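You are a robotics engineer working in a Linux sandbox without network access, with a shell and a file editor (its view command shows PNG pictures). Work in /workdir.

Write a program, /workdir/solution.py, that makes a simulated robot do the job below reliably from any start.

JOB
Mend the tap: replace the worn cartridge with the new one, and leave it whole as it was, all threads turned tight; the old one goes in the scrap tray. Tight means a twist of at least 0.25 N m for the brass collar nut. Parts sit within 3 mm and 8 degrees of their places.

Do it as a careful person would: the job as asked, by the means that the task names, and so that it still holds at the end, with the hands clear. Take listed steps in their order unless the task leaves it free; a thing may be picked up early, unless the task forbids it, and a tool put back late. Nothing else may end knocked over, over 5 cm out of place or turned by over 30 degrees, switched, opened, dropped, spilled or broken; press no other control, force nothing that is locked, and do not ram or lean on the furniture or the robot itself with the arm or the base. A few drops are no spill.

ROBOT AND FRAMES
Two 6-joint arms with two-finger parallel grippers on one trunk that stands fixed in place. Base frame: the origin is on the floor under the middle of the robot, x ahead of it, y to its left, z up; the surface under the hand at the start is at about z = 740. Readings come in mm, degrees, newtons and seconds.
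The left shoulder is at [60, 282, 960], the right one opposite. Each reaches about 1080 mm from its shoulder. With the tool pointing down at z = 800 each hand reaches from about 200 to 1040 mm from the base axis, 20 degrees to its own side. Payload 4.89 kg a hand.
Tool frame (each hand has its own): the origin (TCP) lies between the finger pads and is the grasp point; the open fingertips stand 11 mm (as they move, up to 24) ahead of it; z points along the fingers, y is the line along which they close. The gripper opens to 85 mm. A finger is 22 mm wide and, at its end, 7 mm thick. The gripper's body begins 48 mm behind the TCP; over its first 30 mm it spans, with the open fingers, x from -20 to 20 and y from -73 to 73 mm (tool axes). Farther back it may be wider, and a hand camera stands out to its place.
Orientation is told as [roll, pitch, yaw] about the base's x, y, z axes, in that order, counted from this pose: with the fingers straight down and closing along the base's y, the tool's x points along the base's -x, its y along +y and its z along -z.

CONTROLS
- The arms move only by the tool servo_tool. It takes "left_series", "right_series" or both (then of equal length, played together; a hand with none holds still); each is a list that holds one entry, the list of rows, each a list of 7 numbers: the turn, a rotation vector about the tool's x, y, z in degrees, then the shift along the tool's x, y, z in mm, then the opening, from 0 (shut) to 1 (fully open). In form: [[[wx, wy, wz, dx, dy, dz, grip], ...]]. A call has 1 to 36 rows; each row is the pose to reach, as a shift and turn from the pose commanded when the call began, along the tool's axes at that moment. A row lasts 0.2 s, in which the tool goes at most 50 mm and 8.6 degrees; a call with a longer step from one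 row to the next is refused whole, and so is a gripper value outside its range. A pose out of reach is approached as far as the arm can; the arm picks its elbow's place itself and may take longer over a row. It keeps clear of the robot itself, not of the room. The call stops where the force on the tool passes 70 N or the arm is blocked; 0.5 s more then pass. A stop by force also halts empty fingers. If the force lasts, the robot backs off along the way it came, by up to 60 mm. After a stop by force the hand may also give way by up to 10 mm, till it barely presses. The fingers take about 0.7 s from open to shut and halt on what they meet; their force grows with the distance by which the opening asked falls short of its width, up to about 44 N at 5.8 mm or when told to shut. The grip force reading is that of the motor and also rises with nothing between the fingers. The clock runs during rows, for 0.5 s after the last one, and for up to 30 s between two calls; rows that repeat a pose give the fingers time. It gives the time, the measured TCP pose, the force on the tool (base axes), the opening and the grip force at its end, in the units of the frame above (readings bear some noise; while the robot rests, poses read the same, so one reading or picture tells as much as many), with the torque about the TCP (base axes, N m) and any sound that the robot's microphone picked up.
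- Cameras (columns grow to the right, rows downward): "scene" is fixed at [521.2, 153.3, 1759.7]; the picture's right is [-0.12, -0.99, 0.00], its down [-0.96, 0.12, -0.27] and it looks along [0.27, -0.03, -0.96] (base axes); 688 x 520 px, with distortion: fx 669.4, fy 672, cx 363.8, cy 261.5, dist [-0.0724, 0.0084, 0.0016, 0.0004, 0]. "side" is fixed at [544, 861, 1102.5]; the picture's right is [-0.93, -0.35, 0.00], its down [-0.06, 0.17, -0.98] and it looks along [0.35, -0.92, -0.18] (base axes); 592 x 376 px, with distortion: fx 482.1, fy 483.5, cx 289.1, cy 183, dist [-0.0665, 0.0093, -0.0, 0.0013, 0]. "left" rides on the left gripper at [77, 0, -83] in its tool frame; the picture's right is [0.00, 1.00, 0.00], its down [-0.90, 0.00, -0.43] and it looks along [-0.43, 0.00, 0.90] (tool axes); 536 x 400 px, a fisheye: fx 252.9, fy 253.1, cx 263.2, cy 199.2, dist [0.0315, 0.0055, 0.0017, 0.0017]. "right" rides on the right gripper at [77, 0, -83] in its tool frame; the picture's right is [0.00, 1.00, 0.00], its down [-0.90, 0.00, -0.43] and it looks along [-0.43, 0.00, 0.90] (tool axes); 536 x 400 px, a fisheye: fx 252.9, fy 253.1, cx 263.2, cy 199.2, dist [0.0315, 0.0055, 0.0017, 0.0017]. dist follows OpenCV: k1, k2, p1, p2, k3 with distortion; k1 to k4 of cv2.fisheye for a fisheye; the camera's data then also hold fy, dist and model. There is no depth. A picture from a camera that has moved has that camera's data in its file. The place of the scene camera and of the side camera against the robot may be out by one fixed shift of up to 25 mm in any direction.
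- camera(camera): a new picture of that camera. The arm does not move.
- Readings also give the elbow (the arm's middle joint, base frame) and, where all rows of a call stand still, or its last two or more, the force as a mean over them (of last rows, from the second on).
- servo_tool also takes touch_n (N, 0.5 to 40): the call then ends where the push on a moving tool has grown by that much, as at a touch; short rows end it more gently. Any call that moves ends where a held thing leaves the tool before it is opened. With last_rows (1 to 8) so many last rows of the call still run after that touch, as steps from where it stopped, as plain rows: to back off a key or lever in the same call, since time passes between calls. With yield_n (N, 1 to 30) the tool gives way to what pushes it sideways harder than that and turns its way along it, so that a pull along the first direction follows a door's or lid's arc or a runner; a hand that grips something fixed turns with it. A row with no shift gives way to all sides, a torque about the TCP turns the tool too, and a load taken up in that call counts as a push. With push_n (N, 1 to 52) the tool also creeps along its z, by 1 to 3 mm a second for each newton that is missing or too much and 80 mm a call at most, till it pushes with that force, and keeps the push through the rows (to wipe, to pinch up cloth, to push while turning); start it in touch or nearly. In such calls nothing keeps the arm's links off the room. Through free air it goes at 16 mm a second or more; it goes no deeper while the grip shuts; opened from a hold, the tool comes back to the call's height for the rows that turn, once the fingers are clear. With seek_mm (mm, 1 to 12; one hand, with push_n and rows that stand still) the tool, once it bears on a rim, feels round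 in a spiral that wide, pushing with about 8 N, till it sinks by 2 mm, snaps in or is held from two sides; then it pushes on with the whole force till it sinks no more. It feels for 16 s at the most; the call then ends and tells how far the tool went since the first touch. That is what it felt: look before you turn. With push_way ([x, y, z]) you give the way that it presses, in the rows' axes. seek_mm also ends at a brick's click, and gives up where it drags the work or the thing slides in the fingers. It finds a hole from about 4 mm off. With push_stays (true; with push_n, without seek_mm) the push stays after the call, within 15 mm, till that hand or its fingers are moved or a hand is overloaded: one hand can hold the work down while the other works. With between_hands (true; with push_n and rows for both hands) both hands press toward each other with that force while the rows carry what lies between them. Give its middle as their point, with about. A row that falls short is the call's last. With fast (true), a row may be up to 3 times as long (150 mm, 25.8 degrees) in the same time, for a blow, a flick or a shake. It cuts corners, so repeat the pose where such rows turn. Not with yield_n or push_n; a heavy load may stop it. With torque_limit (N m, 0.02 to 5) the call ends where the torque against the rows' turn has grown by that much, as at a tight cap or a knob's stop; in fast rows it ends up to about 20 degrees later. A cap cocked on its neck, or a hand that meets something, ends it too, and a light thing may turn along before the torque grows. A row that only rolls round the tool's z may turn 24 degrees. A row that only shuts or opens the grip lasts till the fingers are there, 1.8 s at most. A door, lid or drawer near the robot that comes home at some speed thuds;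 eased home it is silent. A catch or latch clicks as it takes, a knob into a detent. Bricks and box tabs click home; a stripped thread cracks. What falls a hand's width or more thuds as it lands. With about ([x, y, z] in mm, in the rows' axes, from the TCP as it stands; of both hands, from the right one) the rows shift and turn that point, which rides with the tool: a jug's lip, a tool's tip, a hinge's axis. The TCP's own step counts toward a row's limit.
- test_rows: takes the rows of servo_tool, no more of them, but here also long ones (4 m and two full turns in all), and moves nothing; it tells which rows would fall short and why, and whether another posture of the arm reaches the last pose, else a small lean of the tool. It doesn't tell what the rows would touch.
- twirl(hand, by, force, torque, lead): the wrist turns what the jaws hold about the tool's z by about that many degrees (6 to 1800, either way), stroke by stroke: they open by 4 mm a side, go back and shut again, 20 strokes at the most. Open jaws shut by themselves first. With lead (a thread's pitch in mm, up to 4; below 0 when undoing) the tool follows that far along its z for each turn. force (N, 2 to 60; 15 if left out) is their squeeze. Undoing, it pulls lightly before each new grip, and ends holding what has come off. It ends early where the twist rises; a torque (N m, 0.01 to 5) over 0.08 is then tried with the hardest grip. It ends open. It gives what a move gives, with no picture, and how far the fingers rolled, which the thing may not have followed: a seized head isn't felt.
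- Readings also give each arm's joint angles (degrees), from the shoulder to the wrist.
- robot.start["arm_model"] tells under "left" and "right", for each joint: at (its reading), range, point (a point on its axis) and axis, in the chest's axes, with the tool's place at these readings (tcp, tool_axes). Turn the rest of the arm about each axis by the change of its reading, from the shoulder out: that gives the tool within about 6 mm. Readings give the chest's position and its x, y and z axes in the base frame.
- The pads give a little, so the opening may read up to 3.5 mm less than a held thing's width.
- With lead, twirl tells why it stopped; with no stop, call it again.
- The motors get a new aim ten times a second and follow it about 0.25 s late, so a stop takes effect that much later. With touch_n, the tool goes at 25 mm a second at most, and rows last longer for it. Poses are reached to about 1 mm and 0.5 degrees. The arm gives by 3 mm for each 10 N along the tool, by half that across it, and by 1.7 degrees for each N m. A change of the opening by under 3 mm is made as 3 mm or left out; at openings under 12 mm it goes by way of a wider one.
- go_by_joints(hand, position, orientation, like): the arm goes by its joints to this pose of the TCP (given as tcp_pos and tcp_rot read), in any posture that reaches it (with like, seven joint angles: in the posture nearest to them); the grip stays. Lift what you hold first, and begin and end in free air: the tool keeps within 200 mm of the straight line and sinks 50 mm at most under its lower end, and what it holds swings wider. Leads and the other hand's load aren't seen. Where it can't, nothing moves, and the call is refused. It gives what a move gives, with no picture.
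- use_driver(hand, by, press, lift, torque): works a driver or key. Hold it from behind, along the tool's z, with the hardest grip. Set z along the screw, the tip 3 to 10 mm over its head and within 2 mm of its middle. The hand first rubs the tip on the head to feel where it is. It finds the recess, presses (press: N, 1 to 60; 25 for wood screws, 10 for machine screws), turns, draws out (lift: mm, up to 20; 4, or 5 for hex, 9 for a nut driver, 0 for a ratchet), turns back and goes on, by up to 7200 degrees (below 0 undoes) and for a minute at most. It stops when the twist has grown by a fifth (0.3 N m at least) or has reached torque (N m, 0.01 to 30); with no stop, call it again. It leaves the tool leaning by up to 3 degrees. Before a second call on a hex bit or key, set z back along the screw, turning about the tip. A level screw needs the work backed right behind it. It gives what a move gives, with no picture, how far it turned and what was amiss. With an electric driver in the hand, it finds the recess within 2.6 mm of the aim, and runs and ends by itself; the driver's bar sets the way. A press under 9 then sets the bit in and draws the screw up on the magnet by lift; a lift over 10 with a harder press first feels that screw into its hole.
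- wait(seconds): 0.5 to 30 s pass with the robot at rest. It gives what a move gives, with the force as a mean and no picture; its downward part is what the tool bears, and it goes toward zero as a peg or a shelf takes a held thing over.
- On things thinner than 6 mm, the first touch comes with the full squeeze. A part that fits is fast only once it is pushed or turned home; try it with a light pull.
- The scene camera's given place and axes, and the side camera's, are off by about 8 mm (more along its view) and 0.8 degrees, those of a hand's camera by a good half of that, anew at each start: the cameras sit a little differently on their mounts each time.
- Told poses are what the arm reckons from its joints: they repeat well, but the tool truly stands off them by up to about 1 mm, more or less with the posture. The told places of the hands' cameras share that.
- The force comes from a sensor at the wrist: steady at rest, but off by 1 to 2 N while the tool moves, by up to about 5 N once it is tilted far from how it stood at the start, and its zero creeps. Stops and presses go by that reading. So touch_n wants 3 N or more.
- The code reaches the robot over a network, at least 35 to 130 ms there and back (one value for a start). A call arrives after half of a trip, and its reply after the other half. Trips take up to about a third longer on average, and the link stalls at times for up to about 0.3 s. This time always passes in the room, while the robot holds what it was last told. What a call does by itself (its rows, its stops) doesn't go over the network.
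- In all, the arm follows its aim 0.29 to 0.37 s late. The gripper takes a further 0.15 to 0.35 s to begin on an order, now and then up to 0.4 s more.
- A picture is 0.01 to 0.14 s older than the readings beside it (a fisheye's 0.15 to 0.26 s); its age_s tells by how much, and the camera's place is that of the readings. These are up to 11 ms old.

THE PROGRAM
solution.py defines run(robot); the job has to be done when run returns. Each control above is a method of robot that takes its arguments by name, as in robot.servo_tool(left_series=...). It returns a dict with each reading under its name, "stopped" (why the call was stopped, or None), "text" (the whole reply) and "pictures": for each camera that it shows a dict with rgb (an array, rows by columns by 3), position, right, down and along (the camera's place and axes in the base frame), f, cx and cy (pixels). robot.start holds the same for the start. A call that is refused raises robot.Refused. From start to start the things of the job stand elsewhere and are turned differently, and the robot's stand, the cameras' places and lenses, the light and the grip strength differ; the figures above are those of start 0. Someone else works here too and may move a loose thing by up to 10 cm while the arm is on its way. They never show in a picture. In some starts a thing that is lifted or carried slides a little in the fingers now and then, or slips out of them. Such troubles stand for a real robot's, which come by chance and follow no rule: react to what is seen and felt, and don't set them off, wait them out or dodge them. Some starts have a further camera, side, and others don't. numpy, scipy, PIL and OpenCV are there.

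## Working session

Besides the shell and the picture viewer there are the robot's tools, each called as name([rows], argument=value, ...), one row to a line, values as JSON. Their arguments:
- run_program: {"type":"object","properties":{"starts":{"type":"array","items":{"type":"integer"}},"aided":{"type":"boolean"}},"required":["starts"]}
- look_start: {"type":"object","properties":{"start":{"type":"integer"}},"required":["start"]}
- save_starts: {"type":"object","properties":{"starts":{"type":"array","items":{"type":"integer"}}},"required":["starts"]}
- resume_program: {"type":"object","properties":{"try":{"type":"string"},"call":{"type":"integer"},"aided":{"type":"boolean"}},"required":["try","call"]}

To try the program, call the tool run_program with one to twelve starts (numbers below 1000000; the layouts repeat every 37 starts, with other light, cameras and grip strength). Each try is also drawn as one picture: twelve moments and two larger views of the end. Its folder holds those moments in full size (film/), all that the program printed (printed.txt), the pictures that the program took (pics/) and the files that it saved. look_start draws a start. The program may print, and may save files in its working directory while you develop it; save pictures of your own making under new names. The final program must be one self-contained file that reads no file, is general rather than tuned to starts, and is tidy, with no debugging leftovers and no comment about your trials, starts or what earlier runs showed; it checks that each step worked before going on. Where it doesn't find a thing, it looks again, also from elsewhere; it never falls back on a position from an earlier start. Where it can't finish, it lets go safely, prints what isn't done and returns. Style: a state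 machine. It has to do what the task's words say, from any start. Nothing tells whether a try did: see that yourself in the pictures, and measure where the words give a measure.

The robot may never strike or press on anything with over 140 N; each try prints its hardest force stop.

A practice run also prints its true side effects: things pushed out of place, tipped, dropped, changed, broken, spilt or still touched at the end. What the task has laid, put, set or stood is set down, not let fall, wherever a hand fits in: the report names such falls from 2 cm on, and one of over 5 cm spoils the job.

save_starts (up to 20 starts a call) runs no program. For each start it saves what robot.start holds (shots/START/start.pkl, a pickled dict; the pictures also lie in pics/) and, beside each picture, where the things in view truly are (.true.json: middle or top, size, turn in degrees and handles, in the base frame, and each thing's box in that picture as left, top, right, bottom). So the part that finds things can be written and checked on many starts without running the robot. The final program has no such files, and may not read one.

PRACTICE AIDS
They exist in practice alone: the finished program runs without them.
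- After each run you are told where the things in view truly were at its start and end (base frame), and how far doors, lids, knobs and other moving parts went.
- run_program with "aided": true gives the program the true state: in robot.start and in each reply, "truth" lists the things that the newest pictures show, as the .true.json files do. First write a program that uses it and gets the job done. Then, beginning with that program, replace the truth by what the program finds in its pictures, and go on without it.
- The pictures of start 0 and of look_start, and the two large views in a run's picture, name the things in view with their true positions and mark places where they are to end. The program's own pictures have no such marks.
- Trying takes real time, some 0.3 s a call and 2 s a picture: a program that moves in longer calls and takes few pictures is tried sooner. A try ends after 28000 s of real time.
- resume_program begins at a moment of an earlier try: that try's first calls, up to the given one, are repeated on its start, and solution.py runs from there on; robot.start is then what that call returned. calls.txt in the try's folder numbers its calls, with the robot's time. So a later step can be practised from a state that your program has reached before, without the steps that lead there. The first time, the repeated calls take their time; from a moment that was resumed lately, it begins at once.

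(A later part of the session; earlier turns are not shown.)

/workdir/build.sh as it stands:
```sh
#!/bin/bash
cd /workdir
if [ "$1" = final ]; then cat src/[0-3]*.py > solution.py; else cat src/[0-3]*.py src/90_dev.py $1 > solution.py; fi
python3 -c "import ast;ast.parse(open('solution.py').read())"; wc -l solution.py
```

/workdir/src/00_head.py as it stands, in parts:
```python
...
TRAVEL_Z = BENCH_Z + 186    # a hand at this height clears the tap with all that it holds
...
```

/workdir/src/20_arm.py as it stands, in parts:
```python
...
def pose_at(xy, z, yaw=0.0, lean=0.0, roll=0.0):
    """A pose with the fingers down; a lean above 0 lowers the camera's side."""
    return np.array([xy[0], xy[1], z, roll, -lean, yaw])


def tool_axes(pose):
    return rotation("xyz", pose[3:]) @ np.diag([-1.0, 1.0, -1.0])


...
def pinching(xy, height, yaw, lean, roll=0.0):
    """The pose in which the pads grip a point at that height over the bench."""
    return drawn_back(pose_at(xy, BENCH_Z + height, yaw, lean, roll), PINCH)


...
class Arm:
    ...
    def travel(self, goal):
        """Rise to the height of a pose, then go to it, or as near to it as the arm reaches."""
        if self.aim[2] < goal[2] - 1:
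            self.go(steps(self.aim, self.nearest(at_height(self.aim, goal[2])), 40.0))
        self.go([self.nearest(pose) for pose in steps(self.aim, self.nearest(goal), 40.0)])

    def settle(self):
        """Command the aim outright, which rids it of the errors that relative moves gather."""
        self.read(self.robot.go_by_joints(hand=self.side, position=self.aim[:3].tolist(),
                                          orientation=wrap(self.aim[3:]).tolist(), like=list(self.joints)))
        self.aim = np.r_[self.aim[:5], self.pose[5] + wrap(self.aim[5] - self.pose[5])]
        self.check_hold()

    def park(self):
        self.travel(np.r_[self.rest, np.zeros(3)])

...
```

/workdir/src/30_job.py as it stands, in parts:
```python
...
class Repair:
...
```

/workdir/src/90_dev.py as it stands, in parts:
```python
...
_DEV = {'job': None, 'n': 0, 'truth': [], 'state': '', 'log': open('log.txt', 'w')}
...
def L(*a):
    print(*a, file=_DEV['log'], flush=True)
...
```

View /workdir/runs/028_start1/film.png

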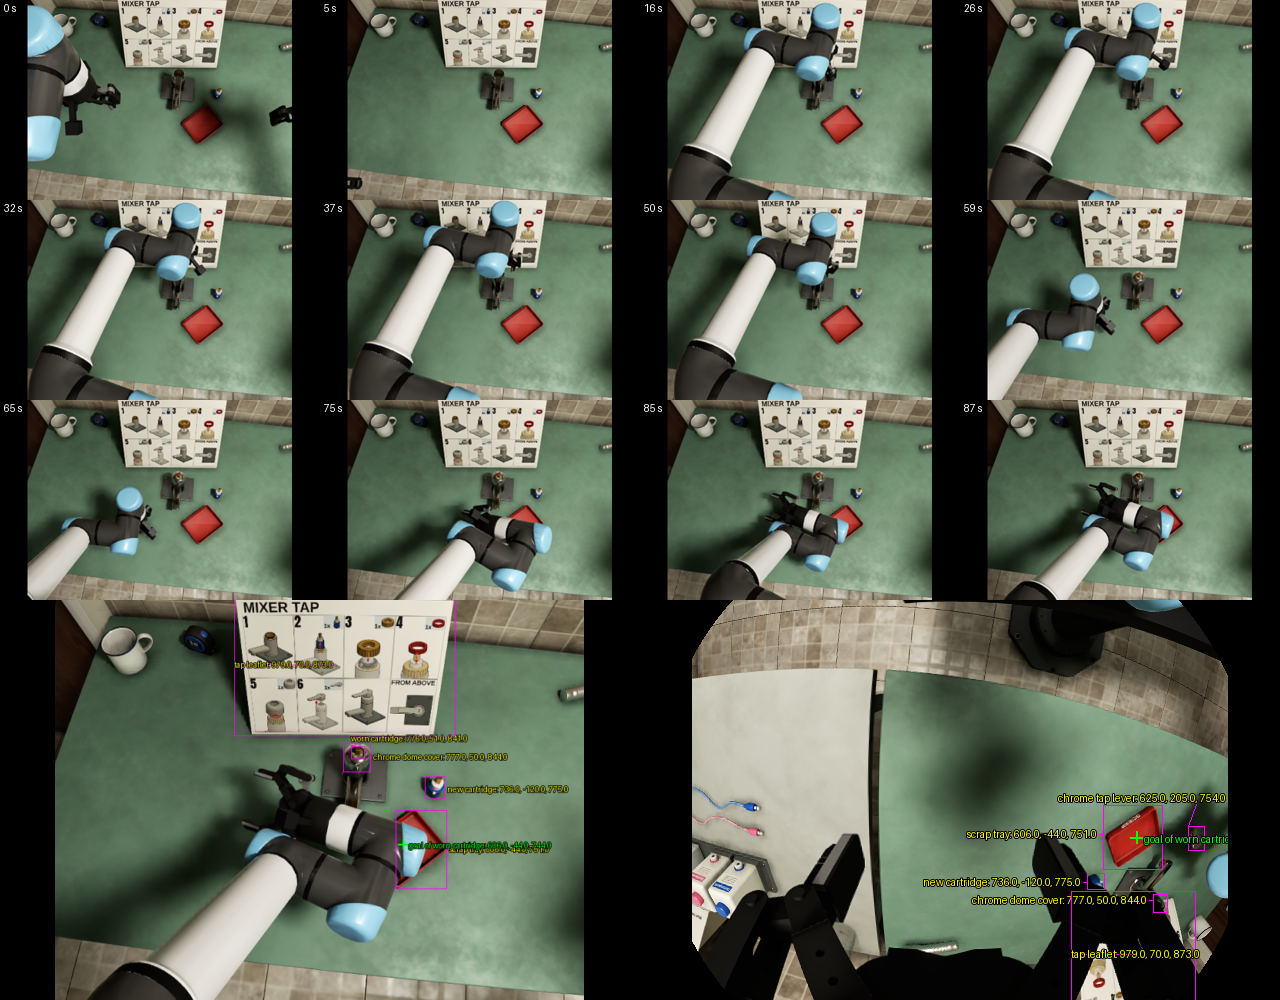

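```bash
cd /workdir && sed -n 40,46p runs/028_start1/calls.txt | cut -c1-300; for s in 2 34; do tail -3 runs/028_start$s/log.txt | cut -c1-200; done; grep -n "stand_up" runs/028_start21/log.txt | sed -n 1,400p | grep -v open_to | tail -32 | cut -c1-220
cat > exp17.py <<'E'
def run(robot):
    job=_DEV['job']=Repair(robot); arm=job.arms[0]
    xy=arm.pivot[:2]+[620,0]
    arm.travel(pose_at(xy,TRAVEL_Z,-90)); arm.settle()
    first=True
    for way in (30,40,50,57,65,72,80,90,100,115):
      for op in (47,78):
        for sg in (-1,1):
          leans=[0]+[sg*l for l in range(30,82,3)]
          poses=[pinching(xy,30,-way,l) for l in leans]
          axes=tool_axes(arm.aim)
          rows=[np.r_[Rotation.from_matrix(axes.T @ tool_axes(pose)).as_rotvec(degrees=True),(pose[:3]-arm.aim[:3])@axes,op/85].tolist() for pose in poses]
          o=robot.test_rows(left_series=[rows])
          if first: L(list(o)); first=False
          L('EXP',way,op,sg,o['text'][:400].replace('\n',' | '))
E
./build.sh exp17.py
```

```text
40 69.4 s servo_tool
41 74.6 s servo_tool
42 75.8 s servo_tool
43 78.1 s servo_tool
44 79.7 s servo_tool
45 80.8 s servo_tool
46 81.9 s servo_tool
== STAND_UP dome cover
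 98 t220 l travel<stand_up  [540.4 331.  926.4] [   0.1    0.2 -125.6] F [0 0 0] Tz 0.01 w 73.8 | part x-0.3 y0.5 h186.4 yaw1 tilt0 foot740  
 99 t222 l travel<stand_up  [532.9 320.4 926.3] [   0.1   62.9 -125.3] F [-2  0  0] Tz -0.24 w 73.8 | part x-13.3 y0.5 h186.3 yaw0 tilt0 foot740  
== STAND_UP dome cover
102 t229 r travel<stand_up  [522.9 131.4 925.7] [  0.1   0.  164.9] F [0 0 0] Tz -0.01 w 74.1 | part x-1.2 y0.1 h185.7 yaw0 tilt0 foot740  
103 t232 r travel<stand_up  [509.9 135.4 926.3] [ -0.4  63.6 164.6] F [0 2 2] Tz -0.16 w 74.1 | part x-14.8 y0.5 h186.3 yaw0 tilt0 foot740  
334:243 t563 l stand_up<right  [542.6 279.9 826.1] [  0.  -35.3  79.5] F [3 1 0] Tz 0.2 w 68.4 | part x45.3 y-2.2 h86.1 yaw-50 tilt0 foot740  
346:248 t574 l travel<stand_up  [550.1 310.1 925.8] [  0.2  65.  -99.9] F [ 5 -1  0] Tz 0.72 w 68.4 | part x-14.2 y0.5 h185.8 yaw130 tilt0 foot740  
347:249 t575 l settle<stand_up  [550.  310.1 925.8] [  0.2  65.  -99.9] F [5 0 0] Tz 0.7 w 68.4 | part x-14.2 y0.6 h185.8 yaw130 tilt0 foot740  
348:250 t582 l stand_up<knock {'touch_n': 6} [550.3 309.3 771.4] [  0.4  64.8 -99.8] F [5 0 1] Tz 0.65 w 68.4 | part x-14.9 y0.2 h31.4 yaw130 tilt0 foot740 stopped in row 34 (left hand): TOUCH 
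350:252 t589 l stand_up<knock  [554.7 337.4 787.7] [   0.2  -58.  -100. ] F [ 1 -1  0] Tz -0.15 w 48.4 | part x27.8 y0.1 h32.7 yaw-150 tilt120 foot755  
351:253 t593 l feel_down<stand_up {'touch_n': 4.0} [554.7 337.  768.5] [   0.1  -57.7 -100. ] F [ 0 -3  5] Tz -0.06 w 48.4 | part x28.4 y0.2 h33.5 yaw-150 tilt120 foot735 stopped in row 15 (left hand): TOUCH 
354:256 t598 l stand_up<knock  [564.8 395.9 805.3] [  -0.4  -58.  -100. ] F [ 1 -1  1] Tz -0.14 w 68.4   
365:261 t609 l travel<stand_up  [552.9 319.2 926.9] [   0.1   64.9 -100. ] F [5 0 0] Tz 0.64 w 68.4   
366:262 t610 l settle<stand_up  [552.8 319.2 926.7] [   0.1   64.9 -100. ] F [5 0 0] Tz 0.63 w 68.4   
367:263 t617 l stand_up<right {'touch_n': 6} [553.2 319.2 771.3] [   0.2   64.7 -100. ] F [ 4 -1  1] Tz 0.6 w 68.4  stopped in row 34 (left hand): TOUCH 
369:265 t624 l stand_up<right  [557.5 346.4 787.7] [   0.2  -57.9 -100.2] F [ 1 -1  1] Tz -0.11 w 48.4 | part x27.8 y0.4 h32.7 yaw156 tilt59 foot755  
370:266 t628 l feel_down<stand_up {'touch_n': 4.0} [557.7 346.2 768.2] [   0.1  -57.7 -100.1] F [1 0 1] Tz -0.15 w 48.4 | part x27.6 y0.1 h33.2 yaw156 tilt59 foot735 stopped in row 15 (left hand): TOUCH 
373:269 t633 l stand_up<right  [568.1 404.5 805.5] [   0.2  -57.7 -100.2] F [2 0 1] Tz -0.18 w 68.4 | part x114.2 y-16.1 h65.5 yaw-140 tilt180 foot740  
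460:321 t733 l travel<stand_up  [546.6 319.3 925.6] [   0.   65. -100.] F [5 0 0] Tz 0.61 w 69.2 | part x-14.1 y1.0 h185.6 yaw-140 tilt180 foot740  
461:322 t734 l settle<stand_up  [546.9 319.2 925.7] [  0.   65.  -99.9] F [5 0 0] Tz 0.61 w 69.2 | part x-14.1 y0.7 h185.7 yaw-140 tilt180 foot740  
462:323 t741 l stand_up<right {'touch_n': 6} [547.6 318.4 771.6] [  0.3  64.7 -99.7] F [ 4 -1  2] Tz 0.52 w 69.2 | part x-14.8 y-0.1 h31.6 yaw-140 tilt180 foot740 stopped in row 34 (left hand): TOUCH 
464:325 t748 l stand_up<right  [552.1 346.4 787.6] [   0.1  -58.  -100.1] F [1 0 0] Tz -0.12 w 48.4 | part x27.7 y0.8 h32.6 yaw156 tilt59 foot755  
465:326 t752 l feel_down<stand_up {'touch_n': 4.0} [551.9 346.2 768.7] [   0.   -57.9 -100. ] F [1 0 0] Tz -0.1 w 48.4 | part x27.5 y0.9 h32.7 yaw156 tilt59 foot736 stopped in row 15 (left hand): TOUCH 
468:329 t757 l stand_up<right  [562.  404.2 805.7] [   0.  -58. -100.] F [ 1 -1  1] Tz -0.17 w 68.4 | part x105.6 y-4.7 h65.7 yaw-82 tilt180 foot740  
513:360 t831 l travel<stand_up  [609.1 382.3 926. ] [ 0.  -0.1 61.1] F [ 1  1 -1] Tz -0.02 w 55.6 | part x0.3 y-0.5 h186.0 yaw-0 tilt0 foot740  
514:361 t833 l travel<stand_up  [615.8 393.7 926.1] [ 0.1 48.1 61.1] F [2 1 1] Tz -0.07 w 55.6 | part x-12.9 y-0.2 h186.1 yaw-0 tilt0 foot740  
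515:362 t834 l settle<stand_up  [614.7 393.2 926.1] [ 0.1 48.1 61.1] F [2 1 1] Tz -0.07 w 55.6 | part x-11.9 y-0.9 h186.1 yaw-0 tilt0 foot740  
516:363 t841 l stand_up<knock {'touch_n': 6} [615.4 392.9 768.1] [ 0.1 48.2 61.1] F [1 1 2] Tz -0.02 w 55.6 | part x-12.0 y-0.2 h28.1 yaw-0 tilt0 foot740  
518:365 t848 l stand_up<knock  [604.3 373.8 782. ] [  0.1 -40.   60.9] F [3 0 0] Tz 0.19 w 34.8 | part x-5.2 y0.1 h33.0 yaw0 tilt88 foot749  
519:366 t851 l feel_down<stand_up {'touch_n': 4.0} [604.4 373.9 771.8] [  0.1 -39.9  60.9] F [2 0 0] Tz 0.16 w 34.8 | part x-5.3 y0.1 h32.8 yaw0 tilt88 foot739 stopped in row 10 (left hand): TOUCH 
522:369 t855 l stand_up<knock  [582.6 334.8 825.5] [  0.1 -40.   60.9] F [ 2  0 -1] Tz 0.16 w 55.1 | part x41.7 y0.2 h88.5 yaw0 tilt84 foot737  
532:374 t865 l travel<stand_up  [604.8 374.  926. ] [   0.1   48.  -119.9] F [3 0 0] Tz 0.25 w 55.1 | part x3.4 y-0.5 h189.0 yaw-179 tilt84 foot737  
533:375 t866 l settle<stand_up  [604.8 373.9 926.1] [   0.1   48.  -119.9] F [4 0 0] Tz 0.32 w 55.1 | part x3.3 y-0.5 h189.1 yaw-179 tilt84 foot737  
534:376 t873 l stand_up<right {'touch_n': 6} [605.4 374.2 768. ] [   0.1   48.  -119.9] F [3 0 0] Tz 0.24 w 55.1 | part x3.8 y-0.9 h31.0 yaw-179 tilt84 foot737  
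536:378 t880 l stand_up<right  [616.1 393.1 782.7] [   0.2  -39.9 -120.1] F [1 1 0] Tz 0.0 w 34.8 | part x6.7 y0.0 h30.7 yaw179 tilt4 foot752  
537:379 t883 l feel_down<stand_up {'touch_n': 4.0} [616.4 392.9 770.8] [   0.1  -39.8 -120.1] F [1 1 2] Tz 0.01 w 34.8 | part x6.7 y-0.3 h30.8 yaw179 tilt4 foot740 stopped in row 11 (left hand): TOUCH 
540:382 t887 l stand_up<right  [638.2 432.  825. ] [   0.2  -39.8 -120.1] F [1 1 0] Tz -0.01 w 56.4 | part x53.7 y0.6 h85.0 yaw179 tilt0 foot740  
1439 solution.py
```

run_program(starts=[1], aided=true)

```text
start 1: the program ran to its end; ended at 10 s after 42 calls; force stops 0; side effects: none; picture: runs/029_start1/film.png
truly, at the start (base frame, mm): new cartridge middle [736.0, -120.0, 775.0], turned -109.0 degrees; chrome dome cover middle [777.0, 50.0, 844.0], turned -98.0 degrees; chrome tap lever middle [746.0, 55.0, 875.0], turned -98.0 degrees; scrap tray inside top [606.0, -44.0, 744.0], turned -55.0 degrees; scrap tray middle [606.0, -44.0, 751.0], turned -55.0 degrees
truly, at the end (base frame, mm): new cartridge middle [736.0, -120.0, 775.0], turned -109.0 degrees; chrome dome cover middle [777.0, 50.0, 844.0], turned -98.0 degrees; chrome tap lever middle [746.0, 55.0, 875.0], turned -98.0 degrees; scrap tray inside top [606.0, -44.0, 744.0], turned -55.0 degrees; scrap tray middle [606.0, -44.0, 751.0], turned -55.0 degrees
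```

```bash
cd /workdir && cut -c1-330 runs/029_start1/log.txt
```

```text
['stopped', 'text', 'every row is in reach', 'truth', 'pictures']
EXP 30 47 -1 every row is in reach
EXP 30 47 1 every row is in reach
EXP 30 78 -1 every row is in reach
EXP 30 78 1 every row is in reach
EXP 40 47 -1 every row is in reach
EXP 40 47 1 every row is in reach
EXP 40 78 -1 every row is in reach
EXP 40 78 1 every row is in reach
EXP 50 47 -1 every row is in reach
EXP 50 47 1 every row is in reach
EXP 50 78 -1 every row is in reach
EXP 50 78 1 every row is in reach
EXP 57 47 -1 every row is in reach
EXP 57 47 1 every row is in reach
EXP 57 78 -1 every row is in reach
EXP 57 78 1 every row is in reach
EXP 65 47 -1 every row is in reach
EXP 65 47 1 every row is in reach
EXP 65 78 -1 every row is in reach
EXP 65 78 1 every row is in reach
EXP 72 47 -1 every row is in reach
EXP 72 47 1 every row is in reach
EXP 72 78 -1 every row is in reach
EXP 72 78 1 every row is in reach
EXP 80 47 -1 every row is in reach
EXP 80 47 1 every row is in reach
EXP 80 78 -1 every row is in reach
EXP 80 78 1 every row is in reach
EXP 90 47 -1 every row is in reach
EXP 90 47 1 every row is in reach
EXP 90 78 -1 every row is in reach
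EXP 90 78 1 every row is in reach
EXP 100 47 -1 left hand would fall short: row 13, 14, 15, 16, 17, 18, 19 (row 13: the arm would meet the robot's body; short by 1.0 mm and 4.0 degrees; no clear posture reaches the last pose from here; it does with the tool turned by [0.0, 2.0, 15.0] degrees about the base axes)
EXP 100 47 1 every row is in reach
EXP 100 78 -1 left hand would fall short: row 13, 14, 15, 16, 17, 18, 19 (row 13: the arm would meet the robot's body; short by 1.0 mm and 4.0 degrees; no clear posture reaches the last pose from here; it does with the tool turned by [0.0, 2.0, 15.0] degrees about the base axes)
EXP 100 78 1 every row is in reach
EXP 115 47 -1 left hand would fall short: row 15, 16, 17, 18, 19 (row 15: the arm would meet the robot's body; short by 2.0 mm and 6.0 degrees; no clear posture reaches the last pose from here; it does with the tool turned by [14.0, -6.0, 0.0] degrees about the base axes)
EXP 115 47 1 every row is in reach
EXP 115 78 -1 left hand would fall short: row 15, 16, 17, 18, 19 (row 15: the arm would meet the robot's body; short by 2.0 mm and 6.0 degrees; no clear posture reaches the last pose from here; it does with the tool turned by [14.0, -6.0, 0.0] degrees about the base axes)
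EXP 115 78 1 every row is in reach
```

```bash
cd /workdir && grep -n "bare_spot\|open_to<set_down\|^==" runs/028_start21/log.txt | cut -c1-110 | head -70; ls runs/028_start21/ | head -80 | tr '\n' ' '
```

```text
1:== SURVEY lever
6:== GAUGE lever
50:== TAKE_OFF lever
64: 38 t65 l open_to<set_down  [629.7 197.8 765. ] [-0.1  0.  68.8] F [0 0 0] Tz 0.02 w 64.5 | part x-0.2 y-0.
66:== STAND_UP lever
78:== FIND lever
88:== STAND_UP lever
98:== FIND lever
109:== PICK_UP lever
118:== LAY_DOWN lever
119:      bare_spot (array([819.41, 252.76]), np.float64(-9.128223971239631))
123: 77 t175 l open_to<set_down  [819.3 252.7 757.5] [ 0.   0.2 -9.2] F [0 1 2] Tz 0.0 w 64.0 | part x-242.1 y
125:== TAKE_OFF dome cover
140: 92 t211 l open_to<set_down  [584.6 182.6 764.3] [   0.1    0.1 -114.1] F [0 0 0] Tz 0.01 w 74.1 | part x-
142:== STAND_UP dome cover
153:== FIND dome cover
162:== STAND_UP dome cover
172:== FIND dome cover
182:== PICK_UP dome cover
194:== LAY_DOWN dome cover
195:      bare_spot (array([634.41,  67.76]), np.float64(-9.128223971239631))
199:133 t312 l open_to<set_down  [633.8  67.9 754.7] [ 0.  -0.2 -9.3] F [0 1 2] Tz 0.02 w 74.1 | part x-61.6 y
201:== TAKE_OFF stop ring
215:== STAND_UP stop ring
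223:== FIND stop ring
237:== PICK_UP stop ring
250:== LAY_DOWN stop ring
251:      bare_spot (array([639.41, 197.76]), np.float64(-9.128223971239631))
255:173 t401 l open_to<set_down  [639.1 197.6 764.8] [ 0.  -0.1 -9.4] F [0 1 1] Tz 0.01 w 54.1 | part x0.8 y0.
257:== TAKE_OFF collar nut
303:219 t503 l open_to<set_down  [549.8 332.8 763.6] [  -0.1    0.2 -100.3] F [0 1 1] Tz 0.01 w 69.2   
305:== STAND_UP collar nut
316:== FIND collar nut
325:== STAND_UP collar nut
335:== FIND collar nut
345:== STAND_UP collar nut
355:== FIND collar nut
364:== STAND_UP collar nut
374:== FIND collar nut
389:== PICK_UP collar nut
401:== FIND collar nut
410:== PICK_UP collar nut
422:== FIND collar nut
431:== PICK_UP collar nut
444:== LAY_DOWN collar nut
448:315 t722 l open_to<set_down  [549.7 332.7 764.5] [  0.2  -0.1 -70.2] F [0 1 0] Tz 0.0 w 69.2 | part x-0.2 
450:== FIND collar nut
459:== STAND_UP collar nut
469:== PICK_UP collar nut
479:== LAY_DOWN collar nut
483:340 t788 l open_to<set_down  [854.6 537.5 756.7] [ -0.1   0.  -56.5] F [-1  0  8] Tz -0.01 w 66.3 | part x
485:== FIND new cartridge
494:== PICK_UP new cartridge
510:358 t829 l open_to<set_down  [609.7 382.7 802.7] [ 0.  -0.1 61.2] F [1 1 0] Tz 0.02 w 45.5 | part x-0.3 y-
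512:== STAND_UP new cartridge
523:== FIND new cartridge
531:== STAND_UP new cartridge
541:== FIND new cartridge
551:== PICK_UP new cartridge
564:== LAY_DOWN new cartridge
565:      bare_spot (array([544.41, -22.24]), np.float64(-9.128223971239631))
569:399 t925 l open_to<set_down  [544.6 -21.9 802.3] [ 0.  -0.1 -8.9] F [1 1 0] Tz 0.01 w 45.5 | part x-0.1 y-
003_dev_lever.pkl 006_gauge_lever.pkl 009_gauge_lever.pkl 012_gauge_lever.pkl 015_gauge_lever.pkl 019_gauge_lever.pkl 022_gauge_lever.pkl 025_gauge_lever.pkl 054_look_from_above_lever.pkl 067_look_from_above_lever.pkl 073_pick_up_lever.pkl 107_look_from_above_dome.pkl 120_look_from_above_dome.pkl 126_pick_up_dome.pkl 157_look_from_above_stop.pkl 160_look_from_above_stop.pkl 166_pick_up_stop.pkl 234_look_from_above_collar.pkl 247_look_from_above_collar.pkl 260_look_from_above_collar.pkl 273_look_from_above_collar.pkl 276_look_from_above_collar.pkl 282_pick_up_collar.pkl 289_look_from_above_collar.pkl 295_pick_up_collar.pkl 302_look_from_above_collar.pkl 308_pick_up_collar.pkl 320_look_from_above_collar.pkl 336_pick_up_collar.pkl 345_look_from_above_new.pkl 351_pick_up_new.pkl 373_look_from_above_new.pkl 386_look_from_above_new.pkl 392_pick_up_new.pkl calls.txt film film.png log.txt pics printed.txt solution.py 
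```

View /workdir/runs/028_start21/film.png

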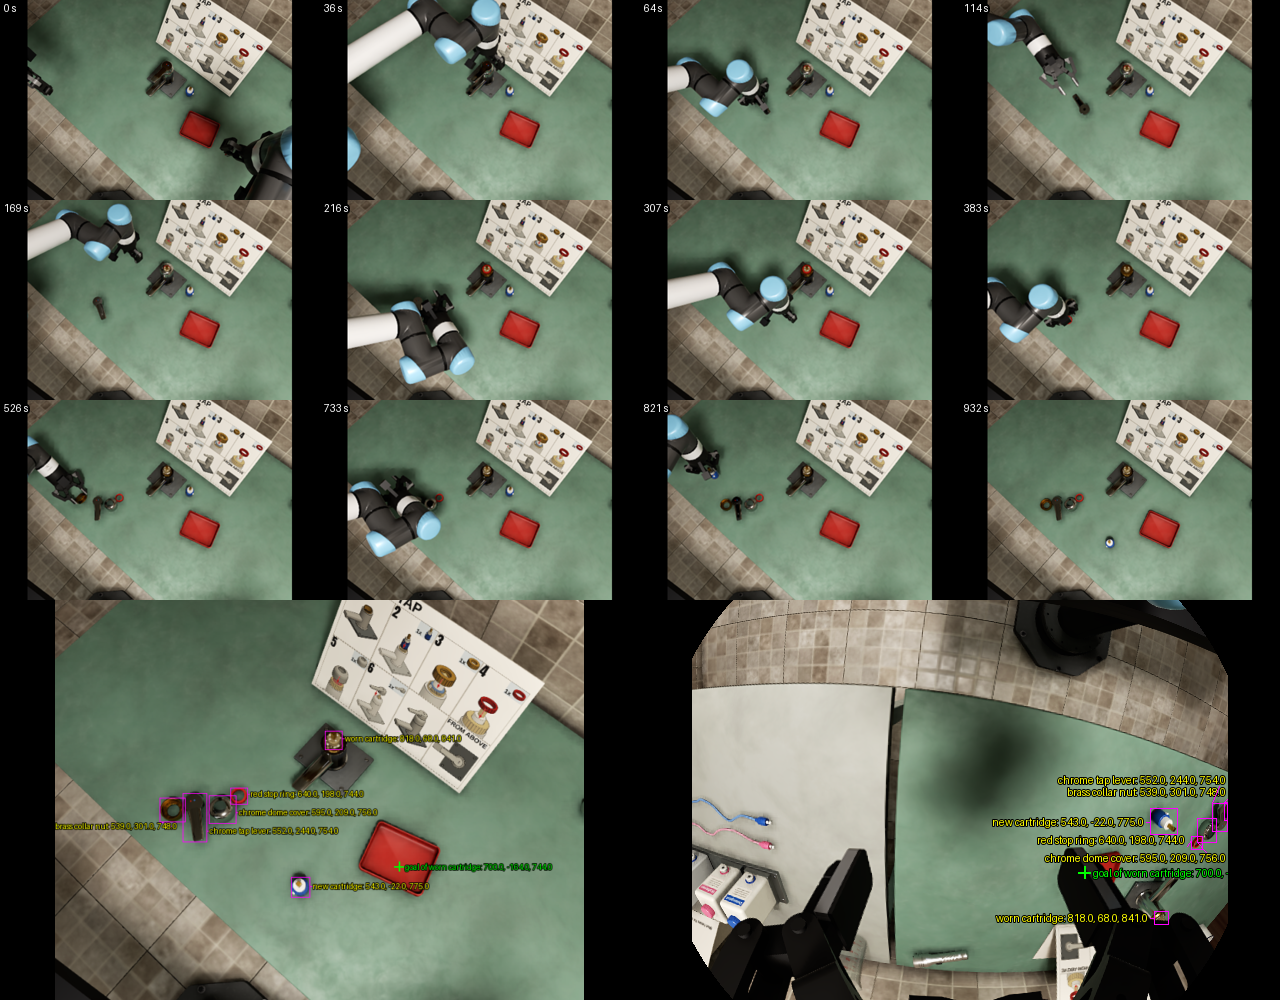

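```bash
cd /workdir && sed -n '100,117p;174,193p;376,443p' runs/028_start21/log.txt | grep -v "travel\|settle" | cut -c1-190 | sed 's/np.float64//g'
```

```text
 66 t143 l look<look_from_above  [690.9 150.7 925.9] [ -0.3  -0.1 -23.1] F [0 0 0] Tz -0.01 w 47.3 | part x-77.4 y16.7 h185.9 yaw92 tilt0 foot740  
   PIC 067_look_from_above_lever (array([626.29, 196.41]), 740.0, 69.0, 0)
      spot ['LEVER_LOOK'] Sighting(xy=array([626.24, 195.33]), yaw=(70.5), score=0.9075344800949097)
      spot ['LEVER_FLIPPED_LOOK'] Sighting(xy=array([608.93, 154.82]), yaw=(-109.5), score=0.3513914942741394)
      spot [] Sighting(xy=array([624.84, 161.33]), yaw=(-111.0), score=0.3302688002586365)
      spot [] Sighting(xy=array([620.84, 165.73]), yaw=(-102.0), score=0.3827818036079407)
      trace_upright ['DOT_EDGES'] Sighting(xy=array([626.17, 195.5 ]), yaw=(68.36875924873293), score=1.0)
EXP lever found PICK_UP ('tilt', 0, 'foot', 740.0) lie 0 67
== PICK_UP lever
      plan_grip [626.17 195.5  765.     0.     0.    68.37]
 70 t157 l approach<pick_up {'touch_n': 10} [626.  195.9 834.6] [-0.1 -0.1 68.1] F [0 0 0] Tz 0.0 w 66.0 | part x0.6 y-0.1 h94.6 yaw1 tilt0 foot740  
 71 t159 l approach<pick_up {'touch_n': 10} [626.2 195.8 797. ] [-0.1 -0.1 68.1] F [0 0 0] Tz 0.02 w 66.0 | part x42.7 y71.7 h57.0 yaw-12 tilt0 foot740  
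 72 t160 l look<pick_up  [626.1 195.8 797. ] [-0.1 -0.1 68.1] F [0 0 0] Tz 0.02 w 66.0 | part x42.7 y71.6 h57.0 yaw-12 tilt0 foot740  
   PIC 073_pick_up_lever (array([575.61, 262.11]), 740.0, 56.0, 0)
      match ['LEVER_LOOK'] Sighting(xy=array([636.17, 225.5 ]), yaw=(68.36875924873294), score=1.9531353245838545e-07)
119 t280 l look<look_from_above  [662.2 169.9 926. ] [  0.1   0.  -22.4] F [0 1 0] Tz 0.01 w 74.1 | part x-76.8 y7.4 h186.0 yaw-92 tilt0 foot740  
   PIC 120_look_from_above_dome (array([594., 206.]), 740.0, -114.0, 0)
      spot ['DOME_LOOK'] Sighting(xy=array([593.41, 206.76]), yaw=(0.0), score=0.9311124682426453)
      spot ['DOME_FLIPPED_LOOK'] Sighting(xy=array([592.41, 208.76]), yaw=(0.0), score=0.6151365041732788)
      spot ['DOME_EDGE_LOOK'] Sighting(xy=array([593.81, 207.56]), yaw=(-4.5), score=0.562097430229187)
      trace_upright ['DOME_EDGES'] Sighting(xy=array([593.64, 206.65]), yaw=(-25.40836765366828), score=0.8837209302325582)
EXP dome found PICK_UP ('tilt', 0, 'foot', 740.0) lie 0 120
== PICK_UP dome cover
      plan_grip [ 593.64  206.65  764.      0.      0.   -114.36]
123 t291 l approach<pick_up {'touch_n': 10} [594.  206.7 833.8] [   0.2   -0.1 -114.2] F [0 0 0] Tz 0.01 w 76.7 | part x0.6 y0.3 h93.8 yaw0 tilt0 foot740  
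124 t293 l approach<pick_up {'touch_n': 10} [594.4 206.4 805. ] [   0.2   -0.1 -114.2] F [0 1 0] Tz 0.02 w 76.7 | part x0.5 y-0.2 h65.0 yaw0 tilt0 foot740  
125 t294 l look<pick_up  [594.3 206.4 805.1] [   0.2   -0.1 -114.2] F [0 1 0] Tz 0.03 w 76.7 | part x0.5 y-0.1 h65.1 yaw0 tilt0 foot740  
   PIC 126_pick_up_dome (array([594., 206.]), 740.0, -114.0, 0)
      match ['DOME_LOOK'] Sighting(xy=array([593.64, 206.65]), yaw=(-114.3592943432183), score=0.8748067617416382)
127 t297 l pick_up {'touch_n': 5} [593.7 206.2 777.5] [   0.    -0.1 -114.1] F [ 0 -1  2] Tz 0.04 w 77.2 | part x0.1 y0.4 h37.5 yaw0 tilt0 foot740 stopped in row 10 (left hand): TOUCH 
128 t298 l open_to<pick_up  [593.6 206.4 777.7] [   0.1   -0.1 -114.2] F [0 0 1] Tz 0.03 w 77.2 | part x0.2 y0.5 h37.7 yaw0 tilt0 foot740  
129 t300 l pick_up  [593.2 206.5 833.8] [   0.2   -0.1 -114.2] F [0 0 0] Tz -0.01 w 76.7 | part x0.1 y0.9 h93.8 yaw0 tilt0 foot740  
272 t639 l look<look_from_above  [631.  319.5 926.4] [  0.4   0.  -10.1] F [0 1 0] Tz 0.0 w 68.4 | part x-93.2 y-41.5 h186.4 yaw130 tilt180 foot740  
   PIC 273_look_from_above_collar (array([532., 295.]), 740.0, 120.0, 180)
      spot ['NUT_LOOK'] Sighting(xy=array([533.3 , 296.05]), yaw=(0.0), score=0.7804567813873291)
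      spot ['NUT_FLIPPED_LOOK'] Sighting(xy=array([531.3 , 295.05]), yaw=(0.0), score=1.194034457206726)
      spot ['NUT_EDGE_LOOK'] Sighting(xy=array([547.3 , 312.05]), yaw=(49.5), score=0.6646795868873596)
275 t642 l look<look_from_above  [605.6 275.2 926.2] [  0.1  -0.1 -14.9] F [1 1 0] Tz 0.0 w 68.4 | part x-76.2 y0.2 h186.2 yaw135 tilt180 foot740  
   PIC 276_look_from_above_collar (array([532., 295.]), 740.0, 120.0, 180)
      spot ['NUT_LOOK'] Sighting(xy=array([532.3 , 296.05]), yaw=(0.0), score=0.8620191812515259)
      spot ['NUT_FLIPPED_LOOK'] Sighting(xy=array([531.3 , 295.05]), yaw=(0.0), score=1.1428742408752441)
      spot ['NUT_EDGE_LOOK'] Sighting(xy=array([545.3 , 308.05]), yaw=(52.5), score=0.645999550819397)
EXP collar found PICK_UP ('tilt', 180, 'foot', 740.0) lie 1 276
== PICK_UP collar nut
      plan_grip [ 531.3   295.05  764.      0.      0.   -100.12]
279 t653 l approach<pick_up {'touch_n': 10} [531.2 295.  834. ] [   0.     0.3 -100. ] F [0 0 0] Tz 0.01 w 71.2 | part x-0.1 y0.8 h94.0 yaw-140 tilt180 foot740  
280 t656 l approach<pick_up {'touch_n': 10} [530.9 294.8 790.7] [   0.     0.3 -100. ] F [1 1 0] Tz 0.02 w 71.2 | part x-0.4 y1.0 h50.7 yaw-140 tilt180 foot740  
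281 t656 l look<pick_up  [531.  294.8 790.8] [   0.     0.3 -100. ] F [0 1 0] Tz 0.02 w 71.2 | part x-0.4 y1.0 h50.8 yaw-140 tilt180 foot740  
   PIC 282_pick_up_collar (array([532., 295.]), 740.0, 120.0, 180)
      match ['NUT_FLIPPED_LOOK'] Sighting(xy=array([532.3 , 295.05]), yaw=(-100.12286809358784), score=0.9763978719711304)
283 t658 l pick_up<right {'touch_n': 5} [531.3 294.5 778.3] [   0.1    0.2 -100. ] F [0 1 0] Tz 0.0 w 71.2 | part x-0.6 y0.6 h38.3 yaw-140 tilt180 foot740 stopped in row 6 (left hand): TOUCH
284 t659 l open_to<pick_up  [531.4 294.6 778.3] [   0.     0.3 -100. ] F [1 1 0] Tz 0.0 w 71.2 | part x-0.5 y0.5 h38.3 yaw-140 tilt180 foot740  
285 t661 l pick_up<right  [531.  294.7 833.4] [   0.     0.3 -100. ] F [0 1 0] Tz -0.02 w 71.2 | part x-0.5 y0.9 h93.4 yaw-140 tilt180 foot740  
== FIND collar nut
288 t666 l look<look_from_above  [605.5 275.3 925.6] [  0.   -0.1 -15. ] F [0 1 0] Tz 0.0 w 71.2 | part x-76.1 y0.0 h185.6 yaw135 tilt180 foot740  
   PIC 289_look_from_above_collar (array([532., 295.]), 740.0, 120.0, 180)
      spot ['NUT_LOOK'] Sighting(xy=array([532.3 , 296.05]), yaw=(0.0), score=0.8516142964363098)
      spot ['NUT_FLIPPED_LOOK'] Sighting(xy=array([531.3 , 295.05]), yaw=(0.0), score=1.1355726718902588)
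      spot ['NUT_EDGE_LOOK'] Sighting(xy=array([545.3 , 309.05]), yaw=(45.0), score=0.6282220482826233)
EXP collar found PICK_UP ('tilt', 180, 'foot', 740.0) lie 1 289
== PICK_UP collar nut
      plan_grip [ 531.3   295.05  764.      0.      0.   -130.12]
292 t677 l approach<pick_up {'touch_n': 10} [531.4 295.  834. ] [  -0.2    0.1 -130.2] F [0 1 0] Tz 0.02 w 71.2 | part x-0.4 y0.5 h94.0 yaw-110 tilt180 foot740  
293 t680 l approach<pick_up {'touch_n': 10} [531.5 294.7 790.3] [  -0.2    0.1 -130.2] F [0 0 0] Tz 0.01 w 71.2 | part x-0.6 y0.2 h50.3 yaw-110 tilt180 foot740  
294 t681 l look<pick_up  [531.5 294.8 790.7] [  -0.2    0.1 -130.2] F [0 1 1] Tz 0.01 w 71.2 | part x-0.5 y0.3 h50.7 yaw-110 tilt180 foot740  
   PIC 295_pick_up_collar (array([532., 295.]), 740.0, 120.0, 180)
      match ['NUT_FLIPPED_LOOK'] Sighting(xy=array([531.3 , 295.05]), yaw=(-100.12286809358784), score=0.9180030226707458)
296 t683 l pick_up<right {'touch_n': 5} [531.2 295.1 778.6] [   0.     0.  -130.2] F [0 0 1] Tz -0.02 w 71.5 | part x-0.4 y0.7 h38.6 yaw-110 tilt180 foot740 stopped in row 5 (left hand): TOU
297 t684 l open_to<pick_up  [531.1 295.1 778.8] [  -0.2    0.1 -130.2] F [0 1 1] Tz 0.01 w 71.2 | part x-0.5 y0.8 h38.8 yaw-110 tilt180 foot740  
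298 t685 l pick_up<right  [531.2 294.8 833.9] [  -0.2    0.1 -130.2] F [ 0  1 -1] Tz 0.0 w 71.2 | part x-0.7 y0.5 h93.9 yaw-110 tilt180 foot740  
== FIND collar nut
301 t691 l look<look_from_above  [606.  275.2 925.7] [  0.   -0.1 -14.7] F [0 1 0] Tz -0.01 w 71.2 | part x-76.6 y0.4 h185.7 yaw135 tilt180 foot740  
   PIC 302_look_from_above_collar (array([532., 295.]), 740.0, 120.0, 180)
      spot ['NUT_LOOK'] Sighting(xy=array([532.3 , 296.05]), yaw=(0.0), score=0.8706506490707397)
      spot ['NUT_FLIPPED_LOOK'] Sighting(xy=array([531.3 , 295.05]), yaw=(0.0), score=1.1149375438690186)
      spot ['NUT_EDGE_LOOK'] Sighting(xy=array([546.3 , 308.05]), yaw=(49.5), score=0.6532379984855652)
EXP collar found PICK_UP ('tilt', 180, 'foot', 740.0) lie 1 302
== PICK_UP collar nut
      plan_grip [531.3  295.05 764.     0.     0.   -70.12]
305 t701 l approach<pick_up {'touch_n': 10} [531.4 295.  834.2] [  0.2  -0.1 -70.2] F [0 1 0] Tz 0.02 w 71.2 | part x0.2 y0.6 h94.2 yaw-170 tilt180 foot740  
306 t704 l approach<pick_up {'touch_n': 10} [531.8 295.  790.5] [  0.2  -0.1 -70.2] F [0 1 0] Tz 0.01 w 71.2 | part x0.1 y0.2 h50.5 yaw-170 tilt180 foot740  
307 t705 l look<pick_up  [531.8 295.  790.4] [  0.2  -0.1 -70.2] F [1 1 0] Tz 0.02 w 71.2 | part x0.1 y0.2 h50.4 yaw-170 tilt180 foot740  
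   PIC 308_pick_up_collar (array([532., 295.]), 740.0, 120.0, 180)
      match ['NUT_FLIPPED_LOOK'] Sighting(xy=array([532.3 , 295.05]), yaw=(-100.12286809358784), score=1.0819077491760254)
309 t707 l pick_up<right {'touch_n': 5} [531.6 295.1 764.5] [  0.2  -0.1 -70.2] F [1 1 0] Tz 0.02 w 71.2 | part x0.2 y0.3 h24.5 yaw-170 tilt180 foot740  
310 t709 l open_to<grip  [531.6 295.  764.6] [  0.2  -0.1 -70.2] F [1 1 0] Tz 0.02 w 49.1 | part x0.1 y0.4 h24.6 yaw-170 tilt180 foot740  
      way_out [0. 0.]
311 t710 l rise<pick_up  [531.  295.1 778.8] [  0.2  -0.1 -70.2] F [ 0  1 -1] Tz -0.01 w 49.1 | part x0.4 y0.9 h24.8 yaw-170 tilt180 foot754  
```

```bash
cd /workdir && cat > exp17.py <<'E'
import re
def run(robot):
  job=_DEV['job']=Repair(robot)
  for arm in job.arms: arm.park()
  for arm in job.arms:
    xy=arm.pivot[:2]+[620,0]
    for yaw in range(-165,166,15):
      arm.travel(pose_at(xy,TRAVEL_Z+100,yaw*arm.mirror)); out=[]
      for kind in (0,1):
        for sg in (-1,1):
          leans=[0]+[sg*l for l in range(20,82,3)]
          poses=[pinching(xy,30,yaw*arm.mirror,l*(1-kind),l*kind) for l in leans]
          axes=tool_axes(arm.aim)
          rows=[np.r_[Rotation.from_matrix(axes.T @ tool_axes(pose)).as_rotvec(degrees=True),(pose[:3]-arm.aim[:3])@axes,70/85].tolist() for pose in poses]
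          t=robot.test_rows(**{arm.side+'_series':[rows]})['text']
          m=re.search(r'\(row (\d+): ([^;]*)',t)
          out.append('%s%s'%(leans[int(m[1])-1],'B' if 'body' in m[2] else m[2][:20]) if m else 'ok')
      L('EXP',arm.side,yaw,out)
    arm.park()
E
./build.sh exp17.py
```

```text
1443 solution.py
```

run_program(starts=[1], aided=true)

```text
start 1: the program ran to its end; ended at 106 s after 236 calls; force stops 0; side effects: none; picture: runs/030_start1/film.png
truly, at the start (base frame, mm): new cartridge middle [736.0, -120.0, 775.0], turned -109.0 degrees; chrome dome cover middle [777.0, 50.0, 844.0], turned -98.0 degrees; chrome tap lever middle [746.0, 55.0, 875.0], turned -98.0 degrees; scrap tray inside top [606.0, -44.0, 744.0], turned -55.0 degrees; scrap tray middle [606.0, -44.0, 751.0], turned -55.0 degrees
truly, at the end (base frame, mm): new cartridge middle [736.0, -120.0, 775.0], turned -109.0 degrees; chrome dome cover middle [777.0, 50.0, 844.0], turned -98.0 degrees; chrome tap lever middle [746.0, 55.0, 875.0], turned -98.0 degrees; scrap tray inside top [606.0, -44.0, 744.0], turned -55.0 degrees
```

```bash
cd /workdir && grep -v "'ok', 'ok', 'ok', 'ok'" runs/030_start1/log.txt | cut -c1-130
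```

```text
EXP left -165 ['-65joint 6 at its end (', '44joint 6 at its end (', '-74B', '20joint 6 at its end (']
EXP left -150 ['ok', 'ok', 'ok', '44joint 6 at its end (']
EXP left -120 ['-71B', 'ok', 'ok', 'ok']
EXP left -105 ['-62B', 'ok', '-77joint 3 at its end (', 'ok']
EXP left -90 ['ok', 'ok', '-74joint 3 at its end (', 'ok']
EXP left -75 ['ok', 'ok', '-77joint 3 at its end (', 'ok']
EXP left -15 ['-77joint 3 at its end (', 'ok', 'ok', 'ok']
EXP left 0 ['-74joint 3 at its end (', 'ok', 'ok', '71B']
EXP left 15 ['-77joint 3 at its end (', 'ok', 'ok', '74B']
EXP left 60 ['ok', '71B', 'ok', 'ok']
EXP left 75 ['ok', '62B', 'ok', '77joint 3 at its end (']
EXP left 90 ['ok', 'ok', 'ok', '74joint 3 at its end (']
EXP left 105 ['ok', 'ok', 'ok', '77joint 3 at its end (']
EXP left 165 ['ok', '77joint 3, 6 at its en', 'ok', 'ok']
EXP right -165 ['-68joint 6 at its end (', '41joint 6 at its end (', '-20joint 6 at its end (', '74B']
EXP right -150 ['ok', 'ok', '-44joint 6 at its end (', 'ok']
EXP right -120 ['-71B', 'ok', 'ok', 'ok']
EXP right -105 ['-62B', 'ok', 'ok', '77joint 3 at its end (']
EXP right -90 ['ok', 'ok', 'ok', '77joint 3 at its end (']
EXP right -75 ['ok', 'ok', 'ok', '77joint 3 at its end (']
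EXP right -15 ['-77joint 3 at its end (', 'ok', 'ok', 'ok']
EXP right 0 ['-77joint 3 at its end (', 'ok', '-71B', 'ok']
EXP right 15 ['-77joint 3 at its end (', 'ok', '-74B', 'ok']
EXP right 60 ['ok', '71B', 'ok', 'ok']
EXP right 75 ['ok', '62B', '-77joint 3 at its end (', 'ok']
EXP right 90 ['ok', 'ok', '-77joint 3 at its end (', 'ok']
EXP right 105 ['ok', 'ok', '-77joint 3 at its end (', 'ok']
EXP right 165 ['ok', '77joint 3, 6 at its en', 'ok', 'ok']
```

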